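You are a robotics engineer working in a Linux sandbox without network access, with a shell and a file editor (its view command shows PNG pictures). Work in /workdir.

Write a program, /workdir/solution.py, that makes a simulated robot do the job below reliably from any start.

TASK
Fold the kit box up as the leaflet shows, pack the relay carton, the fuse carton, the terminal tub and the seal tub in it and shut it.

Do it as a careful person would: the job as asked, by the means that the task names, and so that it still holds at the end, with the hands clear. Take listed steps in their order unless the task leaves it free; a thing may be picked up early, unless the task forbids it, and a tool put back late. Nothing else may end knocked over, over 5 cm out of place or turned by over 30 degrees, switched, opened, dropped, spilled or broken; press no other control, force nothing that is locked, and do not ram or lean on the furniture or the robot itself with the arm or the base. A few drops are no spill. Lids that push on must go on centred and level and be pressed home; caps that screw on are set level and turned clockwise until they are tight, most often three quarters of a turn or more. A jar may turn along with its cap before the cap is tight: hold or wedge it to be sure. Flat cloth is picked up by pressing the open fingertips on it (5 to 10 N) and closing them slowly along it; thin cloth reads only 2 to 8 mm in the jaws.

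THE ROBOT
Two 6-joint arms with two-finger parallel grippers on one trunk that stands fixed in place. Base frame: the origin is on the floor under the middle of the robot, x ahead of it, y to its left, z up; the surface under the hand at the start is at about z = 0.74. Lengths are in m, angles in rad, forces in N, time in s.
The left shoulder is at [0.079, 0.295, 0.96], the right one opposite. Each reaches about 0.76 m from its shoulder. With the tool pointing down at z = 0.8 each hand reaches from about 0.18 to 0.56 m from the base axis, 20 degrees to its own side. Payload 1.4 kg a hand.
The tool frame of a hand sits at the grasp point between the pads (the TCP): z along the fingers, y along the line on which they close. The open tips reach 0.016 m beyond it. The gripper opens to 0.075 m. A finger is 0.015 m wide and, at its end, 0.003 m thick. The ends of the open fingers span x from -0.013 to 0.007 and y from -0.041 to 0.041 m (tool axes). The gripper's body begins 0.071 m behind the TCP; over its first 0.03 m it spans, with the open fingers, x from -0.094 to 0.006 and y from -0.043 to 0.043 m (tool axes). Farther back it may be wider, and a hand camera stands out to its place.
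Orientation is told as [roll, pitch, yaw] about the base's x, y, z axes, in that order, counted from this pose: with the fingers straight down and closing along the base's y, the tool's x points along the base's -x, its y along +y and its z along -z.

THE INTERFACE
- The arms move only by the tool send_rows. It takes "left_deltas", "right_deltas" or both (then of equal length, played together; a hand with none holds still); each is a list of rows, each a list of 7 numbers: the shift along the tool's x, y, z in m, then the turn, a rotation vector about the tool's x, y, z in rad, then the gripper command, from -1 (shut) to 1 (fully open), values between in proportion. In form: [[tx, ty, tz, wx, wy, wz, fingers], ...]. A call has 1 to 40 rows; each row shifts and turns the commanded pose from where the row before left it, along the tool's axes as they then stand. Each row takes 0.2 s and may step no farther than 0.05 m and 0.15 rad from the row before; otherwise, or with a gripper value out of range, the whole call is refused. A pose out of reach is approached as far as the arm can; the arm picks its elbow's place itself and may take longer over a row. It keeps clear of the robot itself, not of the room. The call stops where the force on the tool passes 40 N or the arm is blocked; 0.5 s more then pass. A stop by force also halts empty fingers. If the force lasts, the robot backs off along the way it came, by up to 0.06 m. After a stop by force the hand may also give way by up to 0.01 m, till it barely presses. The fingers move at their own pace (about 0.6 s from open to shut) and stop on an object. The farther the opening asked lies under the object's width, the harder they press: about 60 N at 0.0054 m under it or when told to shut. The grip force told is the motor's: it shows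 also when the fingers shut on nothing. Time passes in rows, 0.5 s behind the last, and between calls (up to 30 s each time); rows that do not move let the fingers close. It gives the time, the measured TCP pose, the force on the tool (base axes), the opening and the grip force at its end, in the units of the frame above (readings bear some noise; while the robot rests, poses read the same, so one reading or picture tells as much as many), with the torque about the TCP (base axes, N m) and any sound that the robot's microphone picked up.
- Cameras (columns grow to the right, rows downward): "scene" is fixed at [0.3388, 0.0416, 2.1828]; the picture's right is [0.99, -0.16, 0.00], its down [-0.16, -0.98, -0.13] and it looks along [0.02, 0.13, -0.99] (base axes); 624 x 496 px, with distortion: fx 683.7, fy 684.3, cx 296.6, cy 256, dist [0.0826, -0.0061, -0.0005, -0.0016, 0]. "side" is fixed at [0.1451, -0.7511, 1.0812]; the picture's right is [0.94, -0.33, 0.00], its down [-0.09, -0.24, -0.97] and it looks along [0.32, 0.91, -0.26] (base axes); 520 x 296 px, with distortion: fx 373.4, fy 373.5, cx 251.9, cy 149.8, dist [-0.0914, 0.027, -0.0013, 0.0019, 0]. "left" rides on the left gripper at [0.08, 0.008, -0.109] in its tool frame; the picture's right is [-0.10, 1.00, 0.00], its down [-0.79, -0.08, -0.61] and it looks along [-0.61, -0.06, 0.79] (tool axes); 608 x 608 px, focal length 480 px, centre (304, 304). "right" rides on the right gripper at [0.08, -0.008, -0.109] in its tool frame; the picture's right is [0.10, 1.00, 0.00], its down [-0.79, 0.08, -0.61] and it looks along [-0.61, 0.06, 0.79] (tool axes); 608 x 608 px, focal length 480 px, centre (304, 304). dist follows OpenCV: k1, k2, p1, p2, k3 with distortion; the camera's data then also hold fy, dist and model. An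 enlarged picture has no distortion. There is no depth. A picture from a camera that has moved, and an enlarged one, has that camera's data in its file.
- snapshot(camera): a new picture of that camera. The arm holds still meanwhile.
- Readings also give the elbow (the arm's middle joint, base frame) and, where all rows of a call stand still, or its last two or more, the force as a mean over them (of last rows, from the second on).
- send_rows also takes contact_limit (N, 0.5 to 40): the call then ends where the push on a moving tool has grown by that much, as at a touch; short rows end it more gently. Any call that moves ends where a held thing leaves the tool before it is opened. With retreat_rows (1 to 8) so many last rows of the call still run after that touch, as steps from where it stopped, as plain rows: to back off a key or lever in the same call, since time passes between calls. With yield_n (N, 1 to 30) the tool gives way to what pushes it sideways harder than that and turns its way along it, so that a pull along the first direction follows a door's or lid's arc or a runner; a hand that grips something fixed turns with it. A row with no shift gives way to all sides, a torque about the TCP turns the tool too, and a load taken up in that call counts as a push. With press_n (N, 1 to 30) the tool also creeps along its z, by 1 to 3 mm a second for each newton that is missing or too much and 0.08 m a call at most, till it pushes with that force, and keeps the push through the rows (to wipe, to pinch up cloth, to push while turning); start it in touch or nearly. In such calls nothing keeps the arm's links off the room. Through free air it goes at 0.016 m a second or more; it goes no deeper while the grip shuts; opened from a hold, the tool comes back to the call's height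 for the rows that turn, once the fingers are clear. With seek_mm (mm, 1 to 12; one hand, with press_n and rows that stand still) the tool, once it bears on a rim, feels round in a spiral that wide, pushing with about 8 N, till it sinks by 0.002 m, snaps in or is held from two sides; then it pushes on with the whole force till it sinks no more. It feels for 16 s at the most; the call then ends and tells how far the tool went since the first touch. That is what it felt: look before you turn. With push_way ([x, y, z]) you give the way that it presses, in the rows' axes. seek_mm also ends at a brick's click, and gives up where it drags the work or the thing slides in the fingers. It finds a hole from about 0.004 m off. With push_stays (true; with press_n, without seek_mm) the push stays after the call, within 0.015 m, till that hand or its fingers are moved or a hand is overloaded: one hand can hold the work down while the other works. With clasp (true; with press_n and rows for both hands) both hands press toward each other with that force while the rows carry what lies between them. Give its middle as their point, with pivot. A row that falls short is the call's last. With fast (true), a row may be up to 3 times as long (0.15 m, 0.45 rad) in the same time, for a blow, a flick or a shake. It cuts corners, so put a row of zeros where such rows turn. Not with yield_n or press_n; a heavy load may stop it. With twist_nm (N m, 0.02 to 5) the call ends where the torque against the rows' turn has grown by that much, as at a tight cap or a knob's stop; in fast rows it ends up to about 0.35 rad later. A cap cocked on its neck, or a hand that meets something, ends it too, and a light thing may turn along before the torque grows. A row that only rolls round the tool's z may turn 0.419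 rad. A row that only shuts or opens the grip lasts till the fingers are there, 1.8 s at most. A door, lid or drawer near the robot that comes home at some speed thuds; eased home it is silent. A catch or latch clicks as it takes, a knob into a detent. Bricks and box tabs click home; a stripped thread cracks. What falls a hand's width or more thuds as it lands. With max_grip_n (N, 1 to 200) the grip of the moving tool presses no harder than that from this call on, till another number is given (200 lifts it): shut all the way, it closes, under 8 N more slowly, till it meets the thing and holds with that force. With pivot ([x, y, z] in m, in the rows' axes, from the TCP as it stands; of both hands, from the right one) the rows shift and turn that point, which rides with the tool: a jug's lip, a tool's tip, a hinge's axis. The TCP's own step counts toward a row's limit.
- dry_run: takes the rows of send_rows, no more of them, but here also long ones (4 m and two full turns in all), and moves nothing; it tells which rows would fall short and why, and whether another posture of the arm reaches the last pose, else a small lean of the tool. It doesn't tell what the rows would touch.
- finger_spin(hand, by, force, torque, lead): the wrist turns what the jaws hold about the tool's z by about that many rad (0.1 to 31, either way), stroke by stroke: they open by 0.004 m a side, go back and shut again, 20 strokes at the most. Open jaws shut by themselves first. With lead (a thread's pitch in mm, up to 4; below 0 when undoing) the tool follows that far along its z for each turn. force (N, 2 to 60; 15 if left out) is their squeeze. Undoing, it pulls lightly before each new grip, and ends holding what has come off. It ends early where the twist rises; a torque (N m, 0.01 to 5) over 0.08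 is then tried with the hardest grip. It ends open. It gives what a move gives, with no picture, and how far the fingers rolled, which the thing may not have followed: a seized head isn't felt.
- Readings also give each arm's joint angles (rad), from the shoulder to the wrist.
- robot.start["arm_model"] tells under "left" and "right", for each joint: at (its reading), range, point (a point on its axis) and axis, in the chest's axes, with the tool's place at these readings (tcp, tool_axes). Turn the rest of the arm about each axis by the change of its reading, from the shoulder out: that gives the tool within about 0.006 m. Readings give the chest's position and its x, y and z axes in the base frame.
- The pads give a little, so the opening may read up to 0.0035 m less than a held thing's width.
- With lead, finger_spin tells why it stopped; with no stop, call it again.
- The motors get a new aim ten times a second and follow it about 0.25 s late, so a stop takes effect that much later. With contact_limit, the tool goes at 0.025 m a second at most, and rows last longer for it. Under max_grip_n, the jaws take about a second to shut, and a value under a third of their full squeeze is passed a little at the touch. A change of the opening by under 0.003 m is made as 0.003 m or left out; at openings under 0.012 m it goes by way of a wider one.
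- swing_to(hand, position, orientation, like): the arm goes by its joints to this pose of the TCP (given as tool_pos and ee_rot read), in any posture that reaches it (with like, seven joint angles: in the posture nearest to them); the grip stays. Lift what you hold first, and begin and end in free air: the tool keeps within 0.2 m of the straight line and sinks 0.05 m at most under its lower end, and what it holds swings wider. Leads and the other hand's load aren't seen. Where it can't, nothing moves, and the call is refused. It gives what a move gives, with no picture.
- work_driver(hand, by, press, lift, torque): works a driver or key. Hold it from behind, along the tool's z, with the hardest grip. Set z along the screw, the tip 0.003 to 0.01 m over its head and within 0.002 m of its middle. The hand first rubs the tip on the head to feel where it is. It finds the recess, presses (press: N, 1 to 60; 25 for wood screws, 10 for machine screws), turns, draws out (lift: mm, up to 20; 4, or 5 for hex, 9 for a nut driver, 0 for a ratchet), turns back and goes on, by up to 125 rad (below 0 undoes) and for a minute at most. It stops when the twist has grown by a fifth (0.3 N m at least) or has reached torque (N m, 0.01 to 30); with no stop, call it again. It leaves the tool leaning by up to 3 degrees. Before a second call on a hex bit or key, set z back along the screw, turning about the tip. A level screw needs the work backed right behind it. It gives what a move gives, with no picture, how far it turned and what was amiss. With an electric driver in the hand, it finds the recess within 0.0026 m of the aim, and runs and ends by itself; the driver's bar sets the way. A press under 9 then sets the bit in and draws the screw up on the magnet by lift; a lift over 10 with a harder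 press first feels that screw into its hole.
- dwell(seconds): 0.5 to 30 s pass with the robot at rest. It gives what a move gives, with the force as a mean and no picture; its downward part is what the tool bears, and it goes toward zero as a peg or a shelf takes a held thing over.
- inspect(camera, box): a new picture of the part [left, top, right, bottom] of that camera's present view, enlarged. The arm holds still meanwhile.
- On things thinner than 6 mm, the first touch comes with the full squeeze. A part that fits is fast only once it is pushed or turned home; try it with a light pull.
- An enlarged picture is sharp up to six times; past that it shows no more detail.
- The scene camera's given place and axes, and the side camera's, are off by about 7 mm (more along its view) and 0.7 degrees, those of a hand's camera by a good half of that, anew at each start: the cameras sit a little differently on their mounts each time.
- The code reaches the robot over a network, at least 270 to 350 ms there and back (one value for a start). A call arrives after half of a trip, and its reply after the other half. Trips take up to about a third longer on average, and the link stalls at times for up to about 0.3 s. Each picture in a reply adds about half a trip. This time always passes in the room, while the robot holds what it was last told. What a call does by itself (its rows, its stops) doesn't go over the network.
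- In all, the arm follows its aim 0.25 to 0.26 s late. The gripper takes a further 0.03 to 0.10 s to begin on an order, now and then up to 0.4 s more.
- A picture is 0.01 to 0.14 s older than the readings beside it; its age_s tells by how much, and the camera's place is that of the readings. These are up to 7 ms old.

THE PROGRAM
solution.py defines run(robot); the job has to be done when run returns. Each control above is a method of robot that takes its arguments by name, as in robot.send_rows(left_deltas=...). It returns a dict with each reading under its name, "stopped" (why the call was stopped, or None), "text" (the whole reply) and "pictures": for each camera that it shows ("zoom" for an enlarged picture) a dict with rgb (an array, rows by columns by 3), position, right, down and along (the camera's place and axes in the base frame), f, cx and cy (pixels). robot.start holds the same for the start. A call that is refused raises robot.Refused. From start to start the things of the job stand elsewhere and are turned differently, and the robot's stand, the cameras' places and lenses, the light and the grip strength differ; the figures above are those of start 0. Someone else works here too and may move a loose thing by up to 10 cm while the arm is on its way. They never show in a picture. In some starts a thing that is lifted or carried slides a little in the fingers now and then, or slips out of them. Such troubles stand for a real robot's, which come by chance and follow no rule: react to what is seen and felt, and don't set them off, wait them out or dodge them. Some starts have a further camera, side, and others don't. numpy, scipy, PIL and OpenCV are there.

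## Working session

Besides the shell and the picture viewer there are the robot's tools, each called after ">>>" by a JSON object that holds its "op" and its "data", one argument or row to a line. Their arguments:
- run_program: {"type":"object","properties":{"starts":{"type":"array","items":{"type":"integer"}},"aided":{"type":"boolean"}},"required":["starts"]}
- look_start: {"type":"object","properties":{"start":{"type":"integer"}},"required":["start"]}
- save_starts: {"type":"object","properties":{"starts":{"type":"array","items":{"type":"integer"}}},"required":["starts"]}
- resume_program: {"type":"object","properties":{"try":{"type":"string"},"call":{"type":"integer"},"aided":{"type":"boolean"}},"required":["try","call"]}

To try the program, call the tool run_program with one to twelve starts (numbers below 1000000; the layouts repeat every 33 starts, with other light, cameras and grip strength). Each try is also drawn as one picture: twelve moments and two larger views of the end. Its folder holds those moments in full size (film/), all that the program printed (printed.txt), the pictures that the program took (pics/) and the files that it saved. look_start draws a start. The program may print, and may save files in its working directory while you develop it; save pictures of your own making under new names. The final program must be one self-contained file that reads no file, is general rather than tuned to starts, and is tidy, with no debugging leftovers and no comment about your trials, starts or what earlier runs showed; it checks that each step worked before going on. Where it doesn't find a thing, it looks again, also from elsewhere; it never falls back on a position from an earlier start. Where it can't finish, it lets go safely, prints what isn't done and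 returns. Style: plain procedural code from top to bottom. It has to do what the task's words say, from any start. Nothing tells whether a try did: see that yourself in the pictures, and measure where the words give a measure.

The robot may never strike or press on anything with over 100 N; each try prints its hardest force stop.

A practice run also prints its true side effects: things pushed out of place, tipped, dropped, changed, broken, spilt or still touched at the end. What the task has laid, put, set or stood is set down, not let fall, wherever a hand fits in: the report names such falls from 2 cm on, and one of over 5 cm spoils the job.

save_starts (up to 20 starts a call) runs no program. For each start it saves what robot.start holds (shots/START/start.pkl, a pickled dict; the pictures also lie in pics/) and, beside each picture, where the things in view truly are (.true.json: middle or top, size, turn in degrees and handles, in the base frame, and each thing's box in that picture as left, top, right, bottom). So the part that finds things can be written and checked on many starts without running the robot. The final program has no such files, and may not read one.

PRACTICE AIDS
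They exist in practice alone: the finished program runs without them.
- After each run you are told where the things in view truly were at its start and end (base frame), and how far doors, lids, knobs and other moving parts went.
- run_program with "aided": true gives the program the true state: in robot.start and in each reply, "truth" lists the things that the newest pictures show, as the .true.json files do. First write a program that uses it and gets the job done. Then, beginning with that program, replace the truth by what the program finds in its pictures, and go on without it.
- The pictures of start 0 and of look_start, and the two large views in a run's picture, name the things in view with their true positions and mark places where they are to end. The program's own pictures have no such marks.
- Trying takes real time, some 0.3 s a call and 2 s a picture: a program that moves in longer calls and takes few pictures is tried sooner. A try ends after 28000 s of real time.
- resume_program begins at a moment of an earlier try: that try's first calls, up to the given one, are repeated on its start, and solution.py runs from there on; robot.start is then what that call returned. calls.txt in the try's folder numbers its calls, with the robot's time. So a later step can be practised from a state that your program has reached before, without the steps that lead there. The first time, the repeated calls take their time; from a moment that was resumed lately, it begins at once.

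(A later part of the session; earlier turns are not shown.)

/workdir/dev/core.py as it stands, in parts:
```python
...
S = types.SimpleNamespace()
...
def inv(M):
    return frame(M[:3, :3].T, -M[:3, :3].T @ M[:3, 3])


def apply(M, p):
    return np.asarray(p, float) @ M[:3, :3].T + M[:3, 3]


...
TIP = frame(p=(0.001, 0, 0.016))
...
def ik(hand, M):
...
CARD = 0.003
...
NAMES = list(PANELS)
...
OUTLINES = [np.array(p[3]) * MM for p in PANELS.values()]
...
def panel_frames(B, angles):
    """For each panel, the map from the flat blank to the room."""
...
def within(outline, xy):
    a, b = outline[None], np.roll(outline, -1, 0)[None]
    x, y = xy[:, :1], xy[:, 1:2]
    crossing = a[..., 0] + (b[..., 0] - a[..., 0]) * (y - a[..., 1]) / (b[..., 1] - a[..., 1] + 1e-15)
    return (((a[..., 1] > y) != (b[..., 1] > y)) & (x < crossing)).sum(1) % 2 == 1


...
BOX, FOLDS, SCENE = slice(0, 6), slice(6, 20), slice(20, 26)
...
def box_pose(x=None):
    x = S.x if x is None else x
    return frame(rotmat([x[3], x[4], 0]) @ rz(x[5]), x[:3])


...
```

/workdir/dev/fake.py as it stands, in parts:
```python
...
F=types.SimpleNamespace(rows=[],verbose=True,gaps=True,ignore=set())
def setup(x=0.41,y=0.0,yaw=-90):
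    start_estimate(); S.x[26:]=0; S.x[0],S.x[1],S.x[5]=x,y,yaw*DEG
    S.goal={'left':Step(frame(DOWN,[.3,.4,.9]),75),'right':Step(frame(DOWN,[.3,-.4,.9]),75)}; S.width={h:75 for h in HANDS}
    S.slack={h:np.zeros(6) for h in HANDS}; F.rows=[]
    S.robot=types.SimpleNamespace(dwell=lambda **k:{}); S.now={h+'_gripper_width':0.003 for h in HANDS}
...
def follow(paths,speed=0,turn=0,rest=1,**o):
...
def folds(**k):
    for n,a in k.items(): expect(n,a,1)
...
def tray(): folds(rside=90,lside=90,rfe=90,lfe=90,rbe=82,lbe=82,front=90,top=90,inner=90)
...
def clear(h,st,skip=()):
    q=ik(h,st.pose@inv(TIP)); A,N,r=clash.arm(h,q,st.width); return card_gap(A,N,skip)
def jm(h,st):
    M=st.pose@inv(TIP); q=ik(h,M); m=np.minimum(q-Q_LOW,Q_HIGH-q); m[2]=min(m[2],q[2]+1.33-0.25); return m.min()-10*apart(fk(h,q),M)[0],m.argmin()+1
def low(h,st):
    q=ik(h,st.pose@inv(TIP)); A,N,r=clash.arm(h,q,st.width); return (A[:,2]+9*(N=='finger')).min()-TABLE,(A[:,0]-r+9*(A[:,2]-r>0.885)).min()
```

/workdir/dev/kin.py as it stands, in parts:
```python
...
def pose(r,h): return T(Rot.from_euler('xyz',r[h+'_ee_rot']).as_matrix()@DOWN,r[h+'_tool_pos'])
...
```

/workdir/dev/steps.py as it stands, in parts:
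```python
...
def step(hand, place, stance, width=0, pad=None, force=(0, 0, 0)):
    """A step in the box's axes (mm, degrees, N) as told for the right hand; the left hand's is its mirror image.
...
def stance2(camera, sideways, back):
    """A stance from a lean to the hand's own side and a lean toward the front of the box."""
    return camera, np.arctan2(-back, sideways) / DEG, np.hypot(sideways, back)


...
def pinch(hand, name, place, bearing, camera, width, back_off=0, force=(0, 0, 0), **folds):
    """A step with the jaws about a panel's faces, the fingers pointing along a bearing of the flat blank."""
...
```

```bash
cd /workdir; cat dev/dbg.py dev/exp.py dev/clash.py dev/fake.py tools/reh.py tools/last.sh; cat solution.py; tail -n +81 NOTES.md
```

```text
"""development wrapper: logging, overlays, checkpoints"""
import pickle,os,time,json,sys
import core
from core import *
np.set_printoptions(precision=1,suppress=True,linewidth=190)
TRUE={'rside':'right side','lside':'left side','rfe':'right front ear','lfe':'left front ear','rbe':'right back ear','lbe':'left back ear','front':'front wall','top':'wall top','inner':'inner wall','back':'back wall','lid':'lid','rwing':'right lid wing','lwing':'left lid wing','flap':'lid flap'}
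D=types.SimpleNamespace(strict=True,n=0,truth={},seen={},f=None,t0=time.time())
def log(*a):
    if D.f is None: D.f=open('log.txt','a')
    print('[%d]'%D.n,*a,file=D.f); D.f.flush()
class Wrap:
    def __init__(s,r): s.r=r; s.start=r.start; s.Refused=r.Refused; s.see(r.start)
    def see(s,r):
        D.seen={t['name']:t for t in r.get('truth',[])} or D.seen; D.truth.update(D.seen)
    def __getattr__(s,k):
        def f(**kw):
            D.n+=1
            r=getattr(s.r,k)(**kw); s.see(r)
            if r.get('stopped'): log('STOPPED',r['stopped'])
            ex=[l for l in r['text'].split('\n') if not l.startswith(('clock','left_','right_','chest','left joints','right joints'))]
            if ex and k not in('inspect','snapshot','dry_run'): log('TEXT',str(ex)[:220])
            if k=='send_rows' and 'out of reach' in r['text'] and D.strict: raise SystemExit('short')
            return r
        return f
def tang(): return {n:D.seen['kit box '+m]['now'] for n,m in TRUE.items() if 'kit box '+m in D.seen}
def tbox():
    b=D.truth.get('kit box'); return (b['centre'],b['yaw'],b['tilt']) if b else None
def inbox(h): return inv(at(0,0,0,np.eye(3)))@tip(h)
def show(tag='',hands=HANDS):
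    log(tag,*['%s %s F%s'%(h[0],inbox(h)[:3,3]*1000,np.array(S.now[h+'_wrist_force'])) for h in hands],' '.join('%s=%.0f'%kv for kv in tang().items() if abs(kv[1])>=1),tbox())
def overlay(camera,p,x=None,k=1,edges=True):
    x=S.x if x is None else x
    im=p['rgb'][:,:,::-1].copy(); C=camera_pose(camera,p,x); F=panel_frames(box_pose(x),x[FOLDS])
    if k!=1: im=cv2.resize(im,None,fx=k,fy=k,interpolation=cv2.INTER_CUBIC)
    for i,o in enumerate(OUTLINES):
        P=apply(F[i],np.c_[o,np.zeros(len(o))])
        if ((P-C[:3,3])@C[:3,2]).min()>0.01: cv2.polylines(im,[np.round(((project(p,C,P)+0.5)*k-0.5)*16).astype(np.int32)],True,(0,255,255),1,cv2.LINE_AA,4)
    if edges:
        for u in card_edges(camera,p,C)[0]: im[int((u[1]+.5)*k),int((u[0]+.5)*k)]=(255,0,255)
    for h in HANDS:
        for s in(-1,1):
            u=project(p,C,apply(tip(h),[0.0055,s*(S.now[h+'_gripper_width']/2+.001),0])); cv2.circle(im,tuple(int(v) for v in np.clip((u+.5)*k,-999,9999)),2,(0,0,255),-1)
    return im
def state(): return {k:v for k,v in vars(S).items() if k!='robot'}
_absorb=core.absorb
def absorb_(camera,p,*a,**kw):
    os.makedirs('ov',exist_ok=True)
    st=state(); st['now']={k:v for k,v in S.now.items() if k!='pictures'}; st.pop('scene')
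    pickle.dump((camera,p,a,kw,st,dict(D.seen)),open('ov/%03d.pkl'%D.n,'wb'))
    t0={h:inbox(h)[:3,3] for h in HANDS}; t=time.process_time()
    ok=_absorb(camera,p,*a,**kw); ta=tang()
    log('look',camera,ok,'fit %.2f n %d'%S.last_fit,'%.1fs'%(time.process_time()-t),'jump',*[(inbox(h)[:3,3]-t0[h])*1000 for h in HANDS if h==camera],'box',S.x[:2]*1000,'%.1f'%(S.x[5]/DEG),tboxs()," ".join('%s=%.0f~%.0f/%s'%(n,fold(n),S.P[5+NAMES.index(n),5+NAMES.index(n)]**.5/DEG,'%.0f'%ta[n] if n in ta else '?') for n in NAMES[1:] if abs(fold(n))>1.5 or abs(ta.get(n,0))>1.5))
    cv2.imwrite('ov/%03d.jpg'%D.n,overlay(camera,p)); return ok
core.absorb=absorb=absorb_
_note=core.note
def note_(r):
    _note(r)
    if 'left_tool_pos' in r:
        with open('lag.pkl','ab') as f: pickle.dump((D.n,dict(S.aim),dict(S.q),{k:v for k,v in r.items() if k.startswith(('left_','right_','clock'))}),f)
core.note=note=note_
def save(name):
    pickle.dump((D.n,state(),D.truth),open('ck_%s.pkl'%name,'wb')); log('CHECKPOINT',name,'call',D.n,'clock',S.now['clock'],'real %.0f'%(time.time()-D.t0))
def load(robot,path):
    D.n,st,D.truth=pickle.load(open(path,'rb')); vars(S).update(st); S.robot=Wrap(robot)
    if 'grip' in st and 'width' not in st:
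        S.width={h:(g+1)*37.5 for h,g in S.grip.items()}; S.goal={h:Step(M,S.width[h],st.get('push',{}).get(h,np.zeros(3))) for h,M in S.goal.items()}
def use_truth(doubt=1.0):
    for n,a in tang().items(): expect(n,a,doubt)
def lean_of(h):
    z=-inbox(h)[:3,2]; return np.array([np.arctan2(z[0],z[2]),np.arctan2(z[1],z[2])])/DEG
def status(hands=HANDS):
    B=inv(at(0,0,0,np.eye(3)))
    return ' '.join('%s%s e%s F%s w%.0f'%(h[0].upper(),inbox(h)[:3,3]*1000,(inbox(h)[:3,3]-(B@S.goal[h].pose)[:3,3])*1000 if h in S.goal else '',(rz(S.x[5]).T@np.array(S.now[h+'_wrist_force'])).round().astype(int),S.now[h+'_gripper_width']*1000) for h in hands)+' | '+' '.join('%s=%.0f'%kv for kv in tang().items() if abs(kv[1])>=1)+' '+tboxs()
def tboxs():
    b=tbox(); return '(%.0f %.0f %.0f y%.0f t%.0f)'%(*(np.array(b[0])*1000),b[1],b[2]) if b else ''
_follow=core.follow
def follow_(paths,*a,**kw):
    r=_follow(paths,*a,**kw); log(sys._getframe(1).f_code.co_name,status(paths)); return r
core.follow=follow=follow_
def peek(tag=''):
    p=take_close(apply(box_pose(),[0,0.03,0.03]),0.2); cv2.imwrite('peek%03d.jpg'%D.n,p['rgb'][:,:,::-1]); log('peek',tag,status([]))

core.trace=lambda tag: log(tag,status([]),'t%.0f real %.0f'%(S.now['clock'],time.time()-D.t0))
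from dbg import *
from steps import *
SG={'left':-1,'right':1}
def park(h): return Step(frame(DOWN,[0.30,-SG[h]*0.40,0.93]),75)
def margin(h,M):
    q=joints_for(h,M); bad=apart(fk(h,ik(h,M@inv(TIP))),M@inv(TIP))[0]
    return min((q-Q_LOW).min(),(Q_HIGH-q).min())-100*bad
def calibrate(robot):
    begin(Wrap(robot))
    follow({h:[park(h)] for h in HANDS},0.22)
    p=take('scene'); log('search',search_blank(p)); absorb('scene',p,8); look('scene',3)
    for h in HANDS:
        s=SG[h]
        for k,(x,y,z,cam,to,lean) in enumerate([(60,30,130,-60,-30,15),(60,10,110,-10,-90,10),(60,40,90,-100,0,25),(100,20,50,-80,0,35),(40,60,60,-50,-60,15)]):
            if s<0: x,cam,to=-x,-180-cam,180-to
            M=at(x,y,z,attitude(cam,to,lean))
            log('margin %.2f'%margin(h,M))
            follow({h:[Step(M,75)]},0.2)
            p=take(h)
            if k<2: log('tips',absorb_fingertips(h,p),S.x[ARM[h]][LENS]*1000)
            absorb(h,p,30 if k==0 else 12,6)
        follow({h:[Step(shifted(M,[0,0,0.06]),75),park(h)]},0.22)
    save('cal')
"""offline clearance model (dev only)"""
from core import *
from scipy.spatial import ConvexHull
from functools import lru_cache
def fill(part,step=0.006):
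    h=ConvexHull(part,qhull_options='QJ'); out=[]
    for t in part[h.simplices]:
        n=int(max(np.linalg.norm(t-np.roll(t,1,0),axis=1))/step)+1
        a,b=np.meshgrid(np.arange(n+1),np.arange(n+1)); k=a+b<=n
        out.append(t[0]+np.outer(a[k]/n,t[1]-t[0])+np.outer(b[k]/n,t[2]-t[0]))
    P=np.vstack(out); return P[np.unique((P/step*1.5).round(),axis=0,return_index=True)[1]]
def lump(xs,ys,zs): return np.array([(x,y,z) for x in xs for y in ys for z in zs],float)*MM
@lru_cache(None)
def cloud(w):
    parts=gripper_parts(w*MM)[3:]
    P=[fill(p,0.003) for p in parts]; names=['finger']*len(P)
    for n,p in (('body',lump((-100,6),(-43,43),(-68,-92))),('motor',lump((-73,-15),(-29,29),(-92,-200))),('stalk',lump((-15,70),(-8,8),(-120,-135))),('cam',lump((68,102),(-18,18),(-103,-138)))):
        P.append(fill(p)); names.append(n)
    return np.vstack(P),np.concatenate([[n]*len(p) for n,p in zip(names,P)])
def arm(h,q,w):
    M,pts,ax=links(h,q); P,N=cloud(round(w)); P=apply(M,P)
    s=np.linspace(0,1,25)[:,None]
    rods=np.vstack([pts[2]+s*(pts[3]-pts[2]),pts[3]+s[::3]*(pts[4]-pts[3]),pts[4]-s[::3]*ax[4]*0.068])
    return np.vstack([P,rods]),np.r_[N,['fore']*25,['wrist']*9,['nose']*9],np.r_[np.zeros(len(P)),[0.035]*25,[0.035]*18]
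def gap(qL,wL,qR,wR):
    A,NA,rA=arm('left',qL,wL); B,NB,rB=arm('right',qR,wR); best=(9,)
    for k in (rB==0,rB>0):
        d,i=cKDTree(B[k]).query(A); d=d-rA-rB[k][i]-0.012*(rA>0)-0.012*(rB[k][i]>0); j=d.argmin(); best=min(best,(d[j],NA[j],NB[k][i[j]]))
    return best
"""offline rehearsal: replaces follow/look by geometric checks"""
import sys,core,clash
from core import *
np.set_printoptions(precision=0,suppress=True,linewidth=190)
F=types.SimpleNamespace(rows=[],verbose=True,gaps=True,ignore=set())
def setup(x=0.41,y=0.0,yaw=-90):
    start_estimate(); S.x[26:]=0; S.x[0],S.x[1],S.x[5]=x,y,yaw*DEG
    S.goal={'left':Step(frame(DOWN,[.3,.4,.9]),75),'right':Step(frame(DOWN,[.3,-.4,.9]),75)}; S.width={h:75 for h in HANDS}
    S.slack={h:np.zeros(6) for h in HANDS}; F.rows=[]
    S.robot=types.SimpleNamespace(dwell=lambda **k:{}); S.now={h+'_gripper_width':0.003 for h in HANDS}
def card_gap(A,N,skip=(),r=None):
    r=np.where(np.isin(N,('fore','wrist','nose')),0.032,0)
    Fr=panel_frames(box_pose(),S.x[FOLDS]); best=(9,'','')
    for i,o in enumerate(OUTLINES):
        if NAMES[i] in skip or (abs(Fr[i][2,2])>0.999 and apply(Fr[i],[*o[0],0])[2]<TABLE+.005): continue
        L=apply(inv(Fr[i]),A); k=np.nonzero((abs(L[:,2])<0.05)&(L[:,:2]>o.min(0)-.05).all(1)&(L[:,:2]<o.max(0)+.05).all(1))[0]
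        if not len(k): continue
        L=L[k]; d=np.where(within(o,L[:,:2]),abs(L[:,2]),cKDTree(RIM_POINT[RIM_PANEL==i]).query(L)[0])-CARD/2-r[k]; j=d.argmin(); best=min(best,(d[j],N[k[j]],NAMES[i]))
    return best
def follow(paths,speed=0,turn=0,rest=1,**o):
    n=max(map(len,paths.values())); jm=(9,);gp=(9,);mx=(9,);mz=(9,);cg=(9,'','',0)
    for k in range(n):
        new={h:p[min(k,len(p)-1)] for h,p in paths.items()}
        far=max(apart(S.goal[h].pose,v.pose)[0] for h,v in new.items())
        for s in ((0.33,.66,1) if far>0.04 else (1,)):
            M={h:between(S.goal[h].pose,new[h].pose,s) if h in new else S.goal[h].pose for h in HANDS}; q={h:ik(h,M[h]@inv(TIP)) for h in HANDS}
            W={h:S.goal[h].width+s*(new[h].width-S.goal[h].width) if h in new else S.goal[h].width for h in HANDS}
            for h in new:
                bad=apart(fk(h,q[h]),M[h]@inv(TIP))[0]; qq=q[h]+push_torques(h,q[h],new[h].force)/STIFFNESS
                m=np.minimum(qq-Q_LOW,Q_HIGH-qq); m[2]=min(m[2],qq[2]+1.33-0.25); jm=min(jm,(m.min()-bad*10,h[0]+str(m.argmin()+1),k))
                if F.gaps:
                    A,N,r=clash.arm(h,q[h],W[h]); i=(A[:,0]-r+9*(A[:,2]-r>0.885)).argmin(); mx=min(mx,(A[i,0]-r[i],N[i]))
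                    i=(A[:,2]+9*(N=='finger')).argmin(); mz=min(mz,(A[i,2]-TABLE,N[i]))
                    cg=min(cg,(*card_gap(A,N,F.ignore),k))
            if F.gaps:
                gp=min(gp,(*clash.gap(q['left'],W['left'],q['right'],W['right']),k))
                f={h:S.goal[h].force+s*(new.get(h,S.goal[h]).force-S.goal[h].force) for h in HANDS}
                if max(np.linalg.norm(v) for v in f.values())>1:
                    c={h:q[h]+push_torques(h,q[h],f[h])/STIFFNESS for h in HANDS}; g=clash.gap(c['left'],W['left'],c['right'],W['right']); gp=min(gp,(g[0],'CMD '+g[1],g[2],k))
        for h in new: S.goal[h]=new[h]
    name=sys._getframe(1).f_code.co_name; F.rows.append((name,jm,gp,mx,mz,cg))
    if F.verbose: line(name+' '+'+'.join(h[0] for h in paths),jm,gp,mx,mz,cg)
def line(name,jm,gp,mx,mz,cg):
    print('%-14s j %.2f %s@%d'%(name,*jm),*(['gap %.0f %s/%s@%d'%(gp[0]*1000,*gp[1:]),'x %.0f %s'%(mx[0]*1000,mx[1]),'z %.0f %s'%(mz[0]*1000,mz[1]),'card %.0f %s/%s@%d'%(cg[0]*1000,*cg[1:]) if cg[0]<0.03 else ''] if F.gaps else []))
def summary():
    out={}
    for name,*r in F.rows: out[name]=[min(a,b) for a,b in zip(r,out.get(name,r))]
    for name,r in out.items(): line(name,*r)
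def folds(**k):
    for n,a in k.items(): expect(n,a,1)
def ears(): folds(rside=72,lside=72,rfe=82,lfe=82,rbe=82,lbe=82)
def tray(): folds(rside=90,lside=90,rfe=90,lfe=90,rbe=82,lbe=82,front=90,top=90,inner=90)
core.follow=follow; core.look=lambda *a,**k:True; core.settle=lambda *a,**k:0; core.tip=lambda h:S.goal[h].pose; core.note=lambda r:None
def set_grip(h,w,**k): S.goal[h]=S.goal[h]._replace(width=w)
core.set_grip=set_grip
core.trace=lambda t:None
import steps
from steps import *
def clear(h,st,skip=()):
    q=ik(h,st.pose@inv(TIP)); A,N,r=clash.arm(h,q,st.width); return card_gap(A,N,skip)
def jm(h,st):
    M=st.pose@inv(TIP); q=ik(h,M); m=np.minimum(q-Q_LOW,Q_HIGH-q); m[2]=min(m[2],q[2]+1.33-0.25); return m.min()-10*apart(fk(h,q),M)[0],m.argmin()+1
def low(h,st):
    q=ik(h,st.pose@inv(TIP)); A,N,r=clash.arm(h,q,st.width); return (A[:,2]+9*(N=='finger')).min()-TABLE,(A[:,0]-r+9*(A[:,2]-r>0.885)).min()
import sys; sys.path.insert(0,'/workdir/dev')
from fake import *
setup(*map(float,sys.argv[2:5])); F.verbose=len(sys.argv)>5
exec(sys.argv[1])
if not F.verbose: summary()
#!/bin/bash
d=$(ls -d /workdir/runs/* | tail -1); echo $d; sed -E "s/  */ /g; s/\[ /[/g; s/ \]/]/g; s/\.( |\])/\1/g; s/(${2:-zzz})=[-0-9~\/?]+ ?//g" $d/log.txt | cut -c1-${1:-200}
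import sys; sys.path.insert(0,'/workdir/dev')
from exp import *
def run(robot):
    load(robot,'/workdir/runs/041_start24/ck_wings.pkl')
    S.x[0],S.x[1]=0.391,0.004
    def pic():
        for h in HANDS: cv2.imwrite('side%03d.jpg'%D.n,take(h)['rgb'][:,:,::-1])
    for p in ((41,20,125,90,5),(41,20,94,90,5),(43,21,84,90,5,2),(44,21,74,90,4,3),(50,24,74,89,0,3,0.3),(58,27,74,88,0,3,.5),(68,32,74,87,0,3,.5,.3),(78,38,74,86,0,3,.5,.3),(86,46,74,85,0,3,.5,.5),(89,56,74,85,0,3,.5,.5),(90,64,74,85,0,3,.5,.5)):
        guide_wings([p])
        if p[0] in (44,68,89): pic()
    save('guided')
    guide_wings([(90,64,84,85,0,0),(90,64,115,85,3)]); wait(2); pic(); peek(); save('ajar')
```

```bash
cd /workdir
cat tools/wingsearch.py; cat tools/flapsearch.py; nproc
```

```text
import sys; sys.path.insert(0,'/workdir/dev')
from fake import *
xc=float(sys.argv[1])
for bearing,y in ((195,172),(205,172),(215,172),(205,185),(215,185),(225,185)):
        setup(xc,0,-90); tray(); folds(flap=82)
        out=[]
        for back,a,b in ((56,0,0),(86,0,0),(86,45,45),(86,80,80),(86,112,66),(75,112,66),(86,112,55)):
            folds(rwing=a,lwing=b,back=back)
            P=lambda h,a:pinch(h,'rwing',(99,y),bearing,1,3,back=back,lid=0,rwing=a)
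            st=P('right',a); S.goal['left']=P('left',b)
            if back<60:
                st=P('right',0); back=86; st=Step(frame(P('right',0).pose[:3,:3],st.pose[:3,3]),60); back=56
            S.goal['right']=st; F.verbose=False; F.rows=[]; F.ignore={'rwing'}
            follow({'right':[st]}); _,jm,gp,mx,mz,cg=F.rows[-1]
            out.append('%d/%d:j%.2f%s g%.0f c%s z%.0f'%(back,a,jm[0],jm[1][-1],gp[0]*1000,'%.0f%s'%(cg[0]*1000,cg[2][:2]) if cg[0]<.03 else '-',mz[0]*1000))
        print(bearing,y,' | '.join(out))
import sys; sys.path.insert(0,'/workdir/dev')
from fake import *
xc=float(sys.argv[1])
for bearing,cam in ((210,1),(225,1),(240,1),(210,-1),(225,-1)):
        setup(xc,0,-90); tray()
        S.goal['left']=step('left',(30,-10,3),stance2(-10,22,14))
        out=[]
        for back,a in ((56,30),(85,0),(80,20),(65,60),(50,100),(50,120),(40,130),(40,140),(30,140),(30,150)):
            folds(flap=a,back=back)
            st=pinch('right','flap',(45 if bearing<215 else 30,250),bearing,cam,3,back=back,lid=0,flap=a)
            S.goal['right']=st; F.verbose=False; F.rows=[]; F.ignore={'flap'}
            follow({'right':[st]}); _,jm,gp,mx,mz,cg=F.rows[-1]
            out.append('%d/%d:j%.2f%s g%.0f c%s'%(back,a,jm[0],jm[1][-1],gp[0]*1000,'%.0f'%(cg[0]*1000) if cg[0]<.03 else '-'))
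        print(bearing,cam,' | '.join(out))
2
```

```bash
cd /workdir; cat > tools/wing150.py <<'E'
import sys; sys.path.insert(0,'/workdir/dev')
from fake import *
xc=float(sys.argv[1])
def ev(bearing,cam,y,yc,dy,a,b,slope=86):
    setup(xc,yc,-90+dy); tray(); folds(rwing=a,lwing=b,back=slope)
    P=lambda h,a:pinch(h,'rwing',(100,y),bearing,cam,3,back=slope,lid=0,rwing=a)
    R,L=P('right',a),P('left',b); S.goal['left']=L; S.goal['right']=R; F.verbose=False; F.rows=[]; F.ignore={'rwing','lwing'}
    follow({'right':[R],'left':[L]}); _,j,gp,mx,mz,cg=F.rows[-1]
    return 'j%.2f%s g%.0f x%.0f z%.0f c%s'%(j[0],j[1],gp[0]*1000,mx[0]*1000,mz[0]*1000,'%.0f%s/%s'%(cg[0]*1000,cg[1][:2],cg[2][:2]) if cg[0]<.03 else '-')
for bearing,cam,y in ((202,1,178),(215,1,190),(230,1,198),(245,1,203),(230,-1,198),(245,-1,203)):
    print(bearing,cam,y,'start',ev(bearing,cam,y,0,0,0,0))
    for yc,dy in ((0,0),(0,20),(0,35),(-.06,20),(-.06,35)):
        print('   ',yc,dy,' | '.join('%d:'%b+ev(bearing,cam,y,yc,dy,152,b) for b in (30,55,88)))
E
python3 tools/wing150.py 0.39
```

```text
202 1 178 start j0.36r5 g196 x423 z63 c14fi/li
    0 0 30:j-0.72r4 g-29 x346 z67 c1bo/fl | 55:j-0.72r4 g-45 x289 z67 c1bo/fl | 88:j-0.72r4 g-46 x263 z67 c1bo/fl
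    0 20 30:j0.32r4 g-25 x266 z68 c-1bo/fl | 55:j0.32r4 g-40 x233 z68 c-1bo/fl | 88:j0.32r4 g-49 x236 z68 c-1bo/fl
    0 35 30:j0.24l3 g-12 x214 z68 c-1bo/fl | 55:j0.40l3 g-34 x204 z68 c-1bo/fl | 88:j0.42r5 g-45 x226 z68 c-1bo/fl
    -0.06 20 30:j0.38r5 g-21 x266 z68 c-1bo/fl | 55:j0.38r5 g-38 x233 z68 c-1bo/fl | 88:j0.38r5 g-46 x236 z68 c-1bo/fl
    -0.06 35 30:j0.38l3 g-7 x214 z68 c-1bo/fl | 55:j0.46r5 g-34 x204 z68 c-1bo/fl | 88:j0.42l5 g-59 x226 z68 c-1bo/fl
215 1 190 start j0.59r5 g193 x446 z109 c13fi/li
    0 0 30:j-0.31r4 g-38 x349 z115 c-1fi/fl | 55:j-0.31r4 g-46 x290 z115 c-1fi/fl | 88:j-0.31r4 g-56 x264 z115 c-1fi/fl
    0 20 30:j0.32r4 g-12 x267 z115 c-1fi/fl | 55:j0.32r4 g-31 x234 z115 c-1fi/fl | 88:j0.32r4 g-51 x236 z115 c-1fi/fl
    0 35 30:j0.47l3 g-3 x214 z115 c-1fi/fl | 55:j0.61l3 g-23 x203 z115 c-1fi/fl | 88:j0.64r5 g-44 x226 z115 c-1fi/fl
    -0.06 20 30:j0.61r5 g-8 x267 z115 c-1fi/fl | 55:j0.61r5 g-27 x234 z115 c-1fi/fl | 88:j0.61r5 g-45 x236 z115 c-1fi/fl
    -0.06 35 30:j0.60l3 g-1 x214 z115 c-1fi/fl | 55:j0.67r5 g-21 x203 z115 c-1fi/fl | 88:j0.58l6 g-42 x226 z115 c-1fi/fl
230 1 198 start j0.60r4 g145 x459 z158 c11fi/li
    0 0 30:j-0.08r4 g-9 x444 z163 c-1fi/fl | 55:j-0.08r4 g-17 x435 z163 c-1fi/fl | 88:j-0.08r4 g-51 x433 z163 c-1fi/fl
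    0 20 30:j0.24r4 g12 x404 z163 c-1fi/fl | 55:j0.24r4 g-2 x399 z163 c-1fi/fl | 88:j0.24r4 g-62 x400 z163 c-1fi/fl
    0 35 30:j0.49r4 g17 x372 z163 c-1fi/fl | 55:j0.49r4 g-14 x372 z163 c-1fi/fl | 88:j0.49r4 g-58 x374 z163 c-1fi/fl
    -0.06 20 30:j0.49r4 g14 x404 z163 c-1fi/fl | 55:j0.49r4 g-7 x399 z163 c-1fi/fl | 88:j0.49r4 g-63 x400 z163 c-1fi/fl
    -0.06 35 30:j0.71r4 g17 x372 z163 c-1fi/fl | 55:j0.71r4 g-17 x372 z163 c-1fi/fl | 88:j0.60l4 g-52 x374 z163 c-1fi/fl
245 1 203 start j0.41l4 g86 x461 z201 c3fi/li
    0 0 30:j0.03r4 g9 x448 z207 c-1fi/fl | 55:j0.03r4 g-4 x441 z207 c-1fi/fl | 88:j0.03r4 g-30 x439 z207 c-1fi/fl
    0 20 30:j0.09r4 g11 x410 z207 c-1fi/fl | 55:j0.09r4 g-0 x406 z207 c-1fi/fl | 88:j0.09r4 g-31 x407 z207 c-1fi/fl
    0 35 30:j0.09r3 g15 x379 z207 c-1fi/fl | 55:j0.09r3 g-7 x379 z207 c-1fi/fl | 88:j0.09r3 g-38 x380 z207 c-1fi/fl
    -0.06 20 30:j0.33r4 g14 x410 z207 c-1fi/fl | 55:j0.33r4 g0 x406 z207 c-1fi/fl | 88:j0.33r4 g-34 x407 z207 c-1fi/fl
    -0.06 35 30:j0.41r4 g10 x379 z207 c-1fi/fl | 55:j0.41r4 g-9 x379 z207 c-1fi/fl | 88:j0.41r4 g-40 x380 z207 c-1fi/fl
230 -1 198 start j0.34l6 g191 x423 z129 c12fi/li
    0 0 30:j-0.39l6 g-14 x352 z135 c-1bo/fl | 55:j-0.95l6 g-24 x318 z135 c-1bo/fl | 88:j-0.50l6 g-58 x315 z135 c-1bo/fl
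    0 20 30:j-0.82l6 g-17 x288 z135 c-1bo/fl | 55:j-0.78l6 g-22 x276 z135 c-1bo/fl | 88:j-0.01l6 g-39 x277 z135 c-1bo/fl
    0 35 30:j-0.98l6 g-17 x248 z135 c-1bo/fl | 55:j-0.38l6 g-25 x253 z135 c-1bo/fl | 88:j0.21r6 g-44 x256 z135 c-1bo/fl
    -0.06 20 30:j-0.98l6 g-17 x288 z135 c-1bo/fl | 55:j-0.64l6 g-24 x276 z135 c-1bo/fl | 88:j0.11l6 g-38 x277 z135 c-1bo/fl
    -0.06 35 30:j-0.82l6 g-17 x248 z135 c-1bo/fl | 55:j-0.25l6 g-25 x253 z135 c-1bo/fl | 88:j0.10r6 g-51 x256 z135 c-1bo/fl
245 -1 203 start j0.27r6 g118 x460 z168 c11fi/li
    0 0 30:j-0.37l6 g-44 x441 z173 c-1fi/fl | 55:j-0.93l6 g-43 x431 z173 c-1fi/fl | 88:j-0.50l6 g-69 x427 z173 c-1fi/fl
    0 20 30:j-0.79l6 g-45 x398 z173 c-1fi/fl | 55:j-0.79l6 g-43 x394 z173 c-1fi/fl | 88:j-0.05l6 g-51 x395 z173 c-1fi/fl
    0 35 30:j-1.00l6 g-42 x365 z173 c-1fi/fl | 55:j-0.41l6 g-40 x365 z173 c-1fi/fl | 88:j0.17r6 g-34 x369 z173 c-1fi/fl
    -0.06 20 30:j-0.96l6 g-45 x398 z173 c-1fi/fl | 55:j-0.65l6 g-45 x394 z173 c-1fi/fl | 88:j0.07l6 g-44 x395 z173 c-1fi/fl
    -0.06 35 30:j-0.84l6 g-36 x365 z173 c-1fi/fl | 55:j-0.27l6 g-35 x365 z173 c-1fi/fl | 88:j0.07r6 g-34 x369 z173 c-1fi/fl
```

```bash
cd /workdir; cat > tools/wing150.py <<'E'
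import sys; sys.path.insert(0,'/workdir/dev')
from fake import *
xc=float(sys.argv[1])
def sgap(h,st,name,tilt=0):
    q=ik(h,st.pose@inv(TIP)); A,N,r=clash.arm(h,q,st.width); Fr=panel_frames(box_pose(),S.x[FOLDS]); i=NAMES.index(name)
    L=apply(inv(Fr[i]),A); k=within(OUTLINES[i],L[:,:2]); return (L[k,2].min()-CARD/2)*1000 if k.any() else 99
for bearing,y,r in ((205,172,18),(215,175,20),(215,190,20),(225,175,22),(225,190,22),(235,180,22),(235,195,22)):
    out=[]
    for slope,a in ((86,0),(86,60),(90,110),(95,150),(105,150),(115,150)):
        setup(xc,0,-90); tray(); folds(rwing=a,back=min(slope,90),lid=max(slope-90,0))
        R=pinch('right','rwing',(82.2+r,y),bearing,1,3)
        j=jm('right',R); out.append('%d/%d j%.2f/%d l%.0f f%.0f z%.0f'%(slope,a,*j,sgap('right',R,'lid') if a>90 else 0,sgap('right',R,'flap') if a>90 else 0,low('right',R)[0]*1000))
    print(bearing,y,r,' | '.join(out))
E
python3 tools/wing150.py 0.39
```

```text
205 172 18 86/0 j0.41/5 l0 f0 z64 | 86/60 j0.56/3 l0 f0 z75 | 90/110 j0.53/5 l12 f31 z66 | 95/150 j-0.31/6 l3 f-5 z57 | 105/150 j-0.59/6 l3 f-5 z39 | 115/150 j-0.95/6 l3 f-5 z22
215 175 20 86/0 j0.59/5 l0 f0 z94 | 86/60 j0.73/3 l0 f0 z105 | 90/110 j0.69/5 l13 f21 z96 | 95/150 j-0.07/6 l2 f-9 z86 | 105/150 j-0.27/6 l2 f-9 z67 | 115/150 j-0.52/6 l2 f-9 z47
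215 190 20 86/0 j0.59/5 l0 f0 z109 | 86/60 j0.76/3 l0 f0 z120 | 90/110 j0.69/5 l13 f20 z111 | 95/150 j-0.08/6 l4 f-4 z101 | 105/150 j-0.28/6 l4 f-4 z82 | 115/150 j-0.55/6 l4 f-4 z61
225 175 22 86/0 j0.72/4 l0 f0 z121 | 86/60 j0.93/3 l0 f0 z133 | 90/110 j0.86/5 l14 f8 z123 | 95/150 j0.10/6 l-2 f-14 z113 | 105/150 j-0.03/6 l-2 f-14 z93 | 115/150 j-0.19/6 l-2 f-14 z71
225 190 22 86/0 j0.67/4 l0 f0 z136 | 86/60 j0.96/3 l0 f0 z147 | 90/110 j0.86/5 l14 f12 z138 | 95/150 j0.10/6 l1 f-7 z128 | 105/150 j-0.05/6 l1 f-7 z108 | 115/150 j-0.22/6 l1 f-7 z85
235 180 22 86/0 j0.61/4 l0 f0 z153 | 86/60 j1.16/3 l0 f0 z164 | 90/110 j0.94/4 l5 f-5 z155 | 95/150 j0.23/6 l-6 f-17 z145 | 105/150 j0.14/6 l-6 f-17 z124 | 115/150 j0.03/6 l-6 f-17 z101
235 195 22 86/0 j0.55/4 l0 f0 z168 | 86/60 j1.14/4 l0 f0 z179 | 90/110 j0.89/4 l9 f1 z170 | 95/150 j0.23/6 l-1 f-11 z160 | 105/150 j0.13/6 l-1 f-11 z139 | 115/150 j0.01/6 l-1 f-11 z115
```

```bash
cd /workdir; cat > tools/wing150.py <<'E'
import sys; sys.path.insert(0,'/workdir/dev')
from fake import *
xc=float(sys.argv[1])
def ev(bearing,y,a,holder,slope=86,flap=0):
    setup(xc,0,-90); tray(); folds(rwing=a,back=slope,flap=flap)
    R=pinch('right','rwing',(100,y),bearing,1,3); L=holder()
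    S.goal['left']=L; S.goal['right']=R; F.verbose=False; F.rows=[]; F.ignore={'rwing'}
    follow({'right':[R]}); _,j,gp,mx,mz,cg=F.rows[-1]
    return 'j%.2f%s g%.0f c%s'%(j[0],j[1],gp[0]*1000,'%.0f%s'%(cg[0]*1000,cg[2][:2]) if cg[0]<.03 else '-')
H={'floor':lambda:step('left',(32,-12,3),stance2(20,26,14)),'floor2':lambda:step('left',(40,-30,3),stance2(0,38,18)),
 'deep':lambda:pinch('left','lid',(66,172),202,1,3),'flap':lambda:pinch('left','flap',(50,251),210,1,3),
 'side':lambda:step('left',(40,-25,3),stance2(-80,38,10))}
for k,h in H.items():
  for bearing,y in ((202,178),(215,186),(228,194)):
    print(k,bearing,y,' | '.join('%d:'%a+ev(bearing,y,a,h) for a in (90,113,125,135,145)))
E
python3 tools/wing150.py 0.39
```

```text
floor 202 178 90:j0.68r3 g21 c14li | 113:j0.51r5 g-36 c11li | 125:j0.41r5 g-62 c9li | 135:j0.32r6 g-69 c7li | 145:j-0.19r4 g-60 c4li
floor 215 186 90:j0.90r3 g26 c13li | 113:j0.73r5 g-9 c10li | 125:j0.64r5 g-25 c8li | 135:j0.41r4 g-38 c6li | 145:j0.03r4 g-30 c-0fl
floor 228 194 90:j1.16r3 g26 c11fl | 113:j0.86r4 g3 c4fl | 125:j0.61r4 g-31 c-0fl | 135:j0.38r4 g-45 c-1fl | 145:j0.12r4 g-39 c-1fl
floor2 202 178 90:j0.68r3 g55 c14li | 113:j0.51r5 g-10 c11li | 125:j0.41r5 g-45 c9li | 135:j0.32r6 g-56 c7li | 145:j-0.19r4 g-51 c4li
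floor2 215 186 90:j0.90r3 g64 c13li | 113:j0.73r5 g5 c10li | 125:j0.64r5 g1 c8li | 135:j0.41r4 g-5 c6li | 145:j0.03r4 g-5 c-0fl
floor2 228 194 90:j1.16r3 g79 c11fl | 113:j0.86r4 g29 c4fl | 125:j0.61r4 g2 c-0fl | 135:j0.38r4 g-21 c-1fl | 145:j0.12r4 g-22 c-1fl
deep 202 178 90:j0.68r3 g140 c14li | 113:j0.51r5 g69 c11li | 125:j0.41r5 g21 c9li | 135:j0.32r6 g-6 c7li | 145:j-0.19r4 g-23 c4li
deep 215 186 90:j0.90r3 g137 c13li | 113:j0.73r5 g72 c10li | 125:j0.64r5 g34 c8li | 135:j0.41r4 g5 c6li | 145:j0.03r4 g-18 c-0fl
deep 228 194 90:j1.16r3 g137 c11fl | 113:j0.86r4 g91 c4fl | 125:j0.61r4 g67 c-0fl | 135:j0.38r4 g49 c-1fl | 145:j0.12r4 g34 c-1fl
flap 202 178 90:j0.68r3 g109 c14li | 113:j0.51r5 g55 c11li | 125:j0.41r5 g22 c9li | 135:j0.32r6 g3 c7li | 145:j-0.19r4 g-12 c4li
flap 215 186 90:j0.90r3 g93 c13li | 113:j0.73r5 g29 c10li | 125:j0.64r5 g2 c8li | 135:j0.41r4 g-16 c6li | 145:j0.03r4 g-34 c-0fl
flap 228 194 90:j1.16r3 g75 c11fl | 113:j0.86r4 g23 c4fl | 125:j0.61r4 g-3 c-0fl | 135:j0.38r4 g-19 c-1fl | 145:j0.12r4 g-28 c-1fl
side 202 178 90:j0.68r3 g103 c14li | 113:j0.51r5 g51 c11li | 125:j0.41r5 g4 c9li | 135:j0.32r6 g-36 c7li | 145:j-0.19r4 g-65 c4li
side 215 186 90:j0.90r3 g113 c13li | 113:j0.73r5 g66 c10li | 125:j0.64r5 g30 c8li | 135:j0.41r4 g2 c6li | 145:j0.03r4 g-19 c-0fl
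side 228 194 90:j1.16r3 g117 c11fl | 113:j0.86r4 g87 c4fl | 125:j0.61r4 g61 c-0fl | 135:j0.38r4 g41 c-1fl | 145:j0.12r4 g12 c-1fl
```

```bash
cd /workdir; cat > tools/wing150.py <<'E'
import sys; sys.path.insert(0,'/workdir/dev')
from fake import *
xc=float(sys.argv[1]); setup(xc,0,-90); tray(); folds(back=88,lwing=95)
Rs=[pinch('right','rwing',(101,192),225,1,3,rwing=a) for a in (115,132)]
qs=[ik('right',R.pose@inv(TIP)) for R in Rs]; out=[]
for cam in (-110,-85,-60,-35):
 for side in (30,38,45):
  for back in (10,22):
   for x,y in ((30,-30),(42,-30),(30,-12)):
    L=step('left',(x,y,3),stance2(cam,side,back),force=(0,0,-14)); q=ik('left',L.pose@inv(TIP))
    c=[]
    for w in (0,95):
        folds(lwing=w); c.append(clear('left',L))
    c=min(c); j=jm('left',L); z,xx=low('left',L)
    g=min(clash.gap(q,0,qq,3)[0] for qq in qs)
    out.append((min(g/.04,c[0]/.008,j[0]/.3,(xx-.16)/.03,z/.025),'%d %d %d (%d,%d) g%.0f c%.0f%s j%.2f/%d z%.0f x%.0f'%(cam,side,back,x,y,g*1000,c[0]*1000,c[2],*j,z*1000,xx*1000)))
for o in sorted(out)[::-1][:12]: print('%.2f'%o[0],o[1])
E
python3 tools/wing150.py 0.39
```

```text
0.03 -35 38 10 (30,-30) g6 c0lside j0.87/3 z31 x268
-0.03 -35 38 22 (30,-12) g-1 c-0lside j0.74/3 z18 x266
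-0.05 -35 30 10 (42,-30) g-2 c2lside j0.93/3 z51 x266
-0.12 -35 38 10 (30,-12) g6 c-1lwing j0.94/3 z31 x286
-0.13 -85 30 22 (30,-30) g6 c-1lwing j0.76/3 z48 x209
-0.14 -60 30 22 (30,-12) g-3 c-1lwing j0.84/3 z38 x237
-0.16 -60 30 10 (30,-30) g1 c-1lwing j0.98/3 z58 x241
-0.17 -60 30 22 (42,-30) g0 c-1lside j0.74/3 z38 x219
-0.18 -35 45 10 (30,-12) g17 c-1lside j0.88/3 z13 x287
-0.18 -35 45 10 (30,-30) g5 c-1lside j0.80/3 z13 x269
-0.18 -35 38 22 (30,-30) g-7 c-1inner j0.67/3 z18 x248
-0.18 -35 45 22 (30,-12) g3 c-1lside j0.68/3 z1 x269
```

```bash
cd /workdir; grep -l hem_wing runs/*/log.txt; for f in $(grep -l hem_wing runs/*/log.txt); do echo $f; sed -E "s/  */ /g; s/\[ /[/g; s/ \]/]/g; s/\.( |\])/\1/g; s/(rside|lside|rfe|lfe|front|top|inner|rbe|lbe)=[-0-9~\/?]+ ?//g" $f | grep -E "hem_wing|wait|STOP|TEXT" | cut -c1-170 | head -24; done
```

```text
runs/044_start24/log.txt
runs/045_start24/log.txt
runs/044_start24/log.txt
[174] wait | back=34 lid=23 rwing=2 flap=110 (395 5 741 y-89 t0) t492 real 117
[184] TEXT ['the left forearm leant on something, up to 4 N']
[186] wait | lid=28 rwing=102 flap=64 (395 5 741 y-90 t0) t528 real 174
[190] hem_wing R[137.3 112.1 93] e[2.3 -1.8 -2.5] F[-3 -6 0] w30 | back=48 rwing=58 (395 5 741 y-90 t0)
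[192] hem_wing R[83.9 112.9 91.6] e[3.9 -0.6 -4.5] F[7 5 -1] w30 | back=60 lid=22 rwing=59 (395 5 741 y-89 t0)
[193] hem_wing R[80 112.7 91.6] e[24 16 -9.9] F[11 6 -2] w27 | back=60 lid=22 rwing=59 (397 6 741 y-88 t0)
[194] hem_wing R[78.1 112.1 91.9] e[23.1 12 -8.8] F[7 -7 1] w18 | back=59 lid=21 rwing=59 (398 7 741 y-88 t0)
[195] wait | back=59 lid=21 rwing=59 (398 7 741 y-87 t0) t556 real 218
[196] TEXT ['the left forearm leant on something, up to 6 N']
[196] hem_wing R[137.8 110.7 93.9] e[2.8 -0.1 -3.3] F[-2 -5 1] w35 | back=48 rwing=59 (398 7 741 y-87 t0)
[197] wait | back=48 rwing=59 (398 7 741 y-87 t0) t561 real 225
[212] wait | back=61 lid=23 lwing=102 flap=65 (398 7 741 y-87 t0) t600 real 276
[216] hem_wing L[-136.1 116.4 92.6] e[-1.1 1 -2.7] F[-2 9 -1] w30 | back=49 lid=20 lwing=57 (398 7 741 y-87 t0)
[218] hem_wing L[-88.5 117.2 90.6] e[-8.5 1.8 -4.7] F[-8 1 -1] w30 | back=59 lid=21 lwing=58 (399 6 741 y-88 t0)
[219] hem_wing L[-79.4 116.9 92.6] e[-23.4 20.4 -9.1] F[-12 9 -2] w27 | back=61 lid=21 lwing=58 (402 3 741 y-91 t0)
[220] hem_wing L[-77.4 115 93.7] e[-22.4 15.1 -7.2] F[-8 -4 1] w18 | back=61 lid=21 lwing=58 flap=66 (403 2 741 y-92 t0)
[221] wait | back=61 lid=21 lwing=58 flap=66 (403 2 741 y-92 t0) t627 real 318
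[222] TEXT ['the right forearm leant on something, up to 6 N']
[222] hem_wing L[-138.5 111 90.8] e[-3.5 -1.6 -5.7] F[2 -6 0] w35 | back=48 rwing=59 lwing=58 (403 2 741 y-92 t0)
runs/045_start24/log.txt
[203] hem_wing R[138.2 126 88.1] e[3.2 1.4 -1] F[-2 -4 1] w33 | back=41 rwing=64 (396 5 741 y-89 t0)
[205] hem_wing R[85.4 114 90.4] e[-1.6 0.3 -4.4] F[3 6 -1] w33 | back=59 lid=22 rwing=64 (396 5 741 y-89 t0)
[206] hem_wing R[79 118.2 88] e[11 5.5 -7] F[8 6 -1] w30 | back=57 lid=22 rwing=64 (398 7 741 y-88 t0)
[207] hem_wing R[71.2 114.8 90.1] e[15.2 9.7 -7.7] F[10 7 -2] w27 | back=63 lid=23 rwing=64 (402 10 741 y-85 t0)
[208] hem_wing R[70.9 115.3 88.6] e[15.9 9.8 -9.2] F[8 7 -2] w18 | back=60 lid=23 rwing=64 (402 10 741 y-85 t0)
[209] wait | back=61 lid=23 rwing=64 (403 11 741 y-84 t0) t603 real 40
[210] hem_wing R[135.3 122 88.7] e[0.3 -0.8 -1.4] F[-2 -6 1] w33 | back=40 rwing=64 (403 11 741 y-84 t0)
[211] wait | back=40 rwing=64 (403 11 741 y-84 t0) t608 real 47
[220] hem_wing L[-134.8 126.4 89.5] e[0.2 1.7 0.3] F[2 0 2] w32 | back=40 lwing=63 (403 11 741 y-84 t0)
[222] hem_wing L[-98.3 115.5 88.6] e[-11.3 1.9 -6.1] F[-7 5 -1] w32 | back=58 lid=22 lwing=64 flap=79 (403 11 741 y-84 t0)
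[223] hem_wing L[-54.8 109 93.1] e[13.2 -3.7 -1.9] F[-2 5 -2] w29 | back=75 lid=26 lwing=64 flap=79 (414 1 741 y-93 t0)
[224] hem_wing L[-41.5 101.7 101.2] e[14.5 -3.4 3.4] F[-2 7 -2] w26 | back=77 lid=28 lwing=64 flap=79 (414 1 741 y-93 t0)
[225] hem_wing L[-41.2 102.3 103.4] e[13.8 -3.3 5.6] F[0 4 -2] w18 | back=75 lid=28 lwing=64 flap=79 (414 1 741 y-93 t0)
[226] wait | back=75 lid=28 lwing=64 flap=79 (414 1 741 y-93 t0) t654 real 92
[227] hem_wing L[-134.5 122 90.5] e[0.5 -0.9 0.4] F[1 -5 1] w32 | back=40 lid=20 lwing=64 (414 1 741 y-93 t0)
```

```bash
cd /workdir; for f in runs/050*/log.txt runs/052*/log.txt; do echo $f; sed -E "s/  */ /g; s/\[ /[/g; s/ \]/]/g; s/\.( |\])/\1/g; s/(rside|lside|rfe|lfe|front|top|inner|rbe|lbe)=[-0-9~\/?]+ ?//g" $f | cut -c1-215 | head -9; done; ls runs/045_start24/ov runs/045_start24 runs/052*
```

```text
runs/050_start24/log.txt
[200] guide_wings L[-120.2 122.7 111.7] e[-0 -2.1 -1.5] F[0 0 0] w0 R[121.2 124 111] e[1.1 -0.7 -2.1] F[0 -5 0] w0 | back=41 lid=20 rwing=64 lwing=63 flap=79 (396 5 741 y-89 t0)
[201] guide_wings L[-96.9 117.3 111.5] e[-2.4 -1.7 -4.2] F[0 4 -1] w0 R[97.1 118.8 111.4] e[2.6 -0.2 -4.2] F[1 5 0] w0 | back=41 lid=20 rwing=67 lwing=65 flap=79 (396 4 742 y-89 t0)
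[204] guide_wings L[-91.9 103.7 116.1] e[-0.8 -1.4 -4.1] F[-2 5 0] w0 R[93.2 104.8 115.5] e[2 -0.2 -4.7] F[2 5 -1] w0 | back=44 lid=20 rwing=75 lwing=74 flap=79 (391 4 742 y-89 t1)
[205] guide_wings L[-87.9 87.1 120] e[-0.6 -2 -3.2] F[-3 6 -1] w0 R[89.7 89.3 119.9] e[2.4 0.2 -3.3] F[3 5 -1] w0 | back=45 lid=20 rwing=82 lwing=83 flap=79 (381 4 743 y-89 t2)
[206] guide_wings L[-83.4 66.7 120.9] e[0.2 -2 -2.5] F[-3 5 -1] w0 R[85.5 68.6 120.8] e[1.9 -0.1 -2.6] F[3 5 0] w0 | back=46 lid=20 rwing=91 lwing=91 flap=79 (362 4 744 y-89 t2)
[209] guide_wings L[-82.7 37.4 115.3] e[1 -3.2 -1.9] F[-2 4 0] w0 R[85 40.9 115.1] e[1.4 0.3 -2.1] F[3 4 -1] w0 | back=46 lid=21 rwing=92 lwing=92 flap=79 (332 2 741 y-89 t0)
[210] guide_wings L[-79.1 8.1 101] e[4.6 -1.9 0.8] F[0 4 0] w0 R[80.1 8.2 100.6] e[-3.6 -1.8 0.4] F[-1 3 -1] w0 | back=39 lid=20 rwing=66 lwing=65 flap=79 (332 3 741 y-89 t0)
[211] guide_wings L[-77.4 -11.2 83.1] e[6.2 -2.2 2.5] F[1 3 0] w0 R[81.3 -10.1 81.4] e[-2.4 -1.1 0.8] F[0 3 -2] w0 | back=39 lid=20 rwing=66 lwing=65 flap=79 (332 3 741 y-89 t0)
[214] guide_wings L[-78.2 -20.5 66.1] e[5.5 -2.8 2.7] F[-1 1 2] w0 R[80.4 -20.7 63.2] e[-3.2 -3 -0.2] F[0 1 2] w0 | back=39 lid=20 rwing=66 lwing=65 (332 3 741 y-89 t0)
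runs/052_start24/log.txt
[200] guide_wings L[-125.2 130.4 95.1] e[-0.2 -7.2 -16.4] F[-1 10 -1] w26 R[125.7 136.6 109.8] e[0.7 -0.9 -1.7] F[-2 -6 0] w24 | back=41 lid=20 rwing=64 lwing=63 flap=79 (396 5 741 y-89 t0)
[201] guide_wings L[-96.1 136.4 104.8] e[-2.1 -1.2 -6.7] F[-1 6 -1] w26 R[96.3 136.5 104.9] e[2.3 -1.1 -6.7] F[2 6 0] w24 | back=42 lid=20 rwing=64 lwing=63 flap=79 (396 5 741 y-90 t0)
[202] guide_wings L[-80.9 125.1 107.2] e[3.1 -7.1 -7.4] F[-1 1 -2] w26 R[79.9 130.2 111.9] e[-4.1 -2 -2.7] F[1 6 -1] w24 | back=47 lid=21 rwing=64 lwing=63 flap=79 (376 0 742 y-89 t0)
[203] guide_wings L[-62.7 124.5 115.5] e[11.3 -4.8 -0.6] F[-1 6 -1] w26 R[63.6 123.9 114.5] e[-10.4 -5.4 -1.6] F[1 6 -1] w24 | back=49 lid=22 rwing=64 lwing=63 flap=79 (371 6 742 y-88 t0)
[206] guide_wings L[-61.9 102.5 124.4] e[12.1 -5.8 1.2] F[-1 6 -1] w26 R[63.9 103 123.3] e[-10.1 -5.3 0] F[1 7 -1] w24 | back=52 lid=22 rwing=64 lwing=63 flap=79 (355 6 742 y-87 t0)
[207] guide_wings L[-63.5 81.1 129.7] e[10.5 -5.1 2.8] F[-2 5 0] w26 R[64.8 81.8 127.4] e[-9.2 -4.4 0.5] F[1 4 -1] w24 | back=56 lid=24 rwing=64 lwing=63 flap=79 (346 7 741 y-88 t0)
[208] guide_wings L[-63.5 50.8 127.8] e[10.5 -6 2.4] F[-1 4 0] w26 R[64.7 51.1 128.2] e[-9.3 -5.7 2.7] F[1 4 0] w24 | back=65 lid=29 rwing=64 lwing=63 flap=79 (345 8 741 y-87 t0)
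[211] guide_wings L[-63.4 20.2 119.8] e[10.6 -7.8 3.4] F[1 4 0] w26 R[65.9 21.4 119.2] e[-8.1 -6.5 2.9] F[0 4 -1] w24 | back=77 lid=31 rwing=64 lwing=63 flap=79 (343 10 742 y-86 t0)
[212] guide_wings L[-63.2 -4.6 104] e[10.8 -9.1 3.5] F[0 4 -1] w26 R[64.9 -0.8 104] e[-9.1 -5.3 3.5] F[1 2 -1] w24 | back=88 lid=34 rwing=64 lwing=63 flap=79 (342 13 741 y-86 t0)
runs/045_start24:
calls.txt
ck_hem1.pkl
ck_hem2.pkl
film
film.png
lag.pkl
log.txt
ov
peek212.jpg
peek233.jpg
pics
printed.txt
solution.py

runs/045_start24/ov:
200.jpg
200.pkl
204.jpg
204.pkl
217.jpg
217.pkl
221.jpg
221.pkl
232.jpg
232.pkl

runs/052_start24:
calls.txt
ck_ajar.pkl
ck_guided.pkl
film
film.png
lag.pkl
log.txt
peek221.jpg
pics
printed.txt
side203.jpg
side204.jpg
side208.jpg
side209.jpg
side213.jpg
side214.jpg
side218.jpg
side219.jpg
solution.py
```

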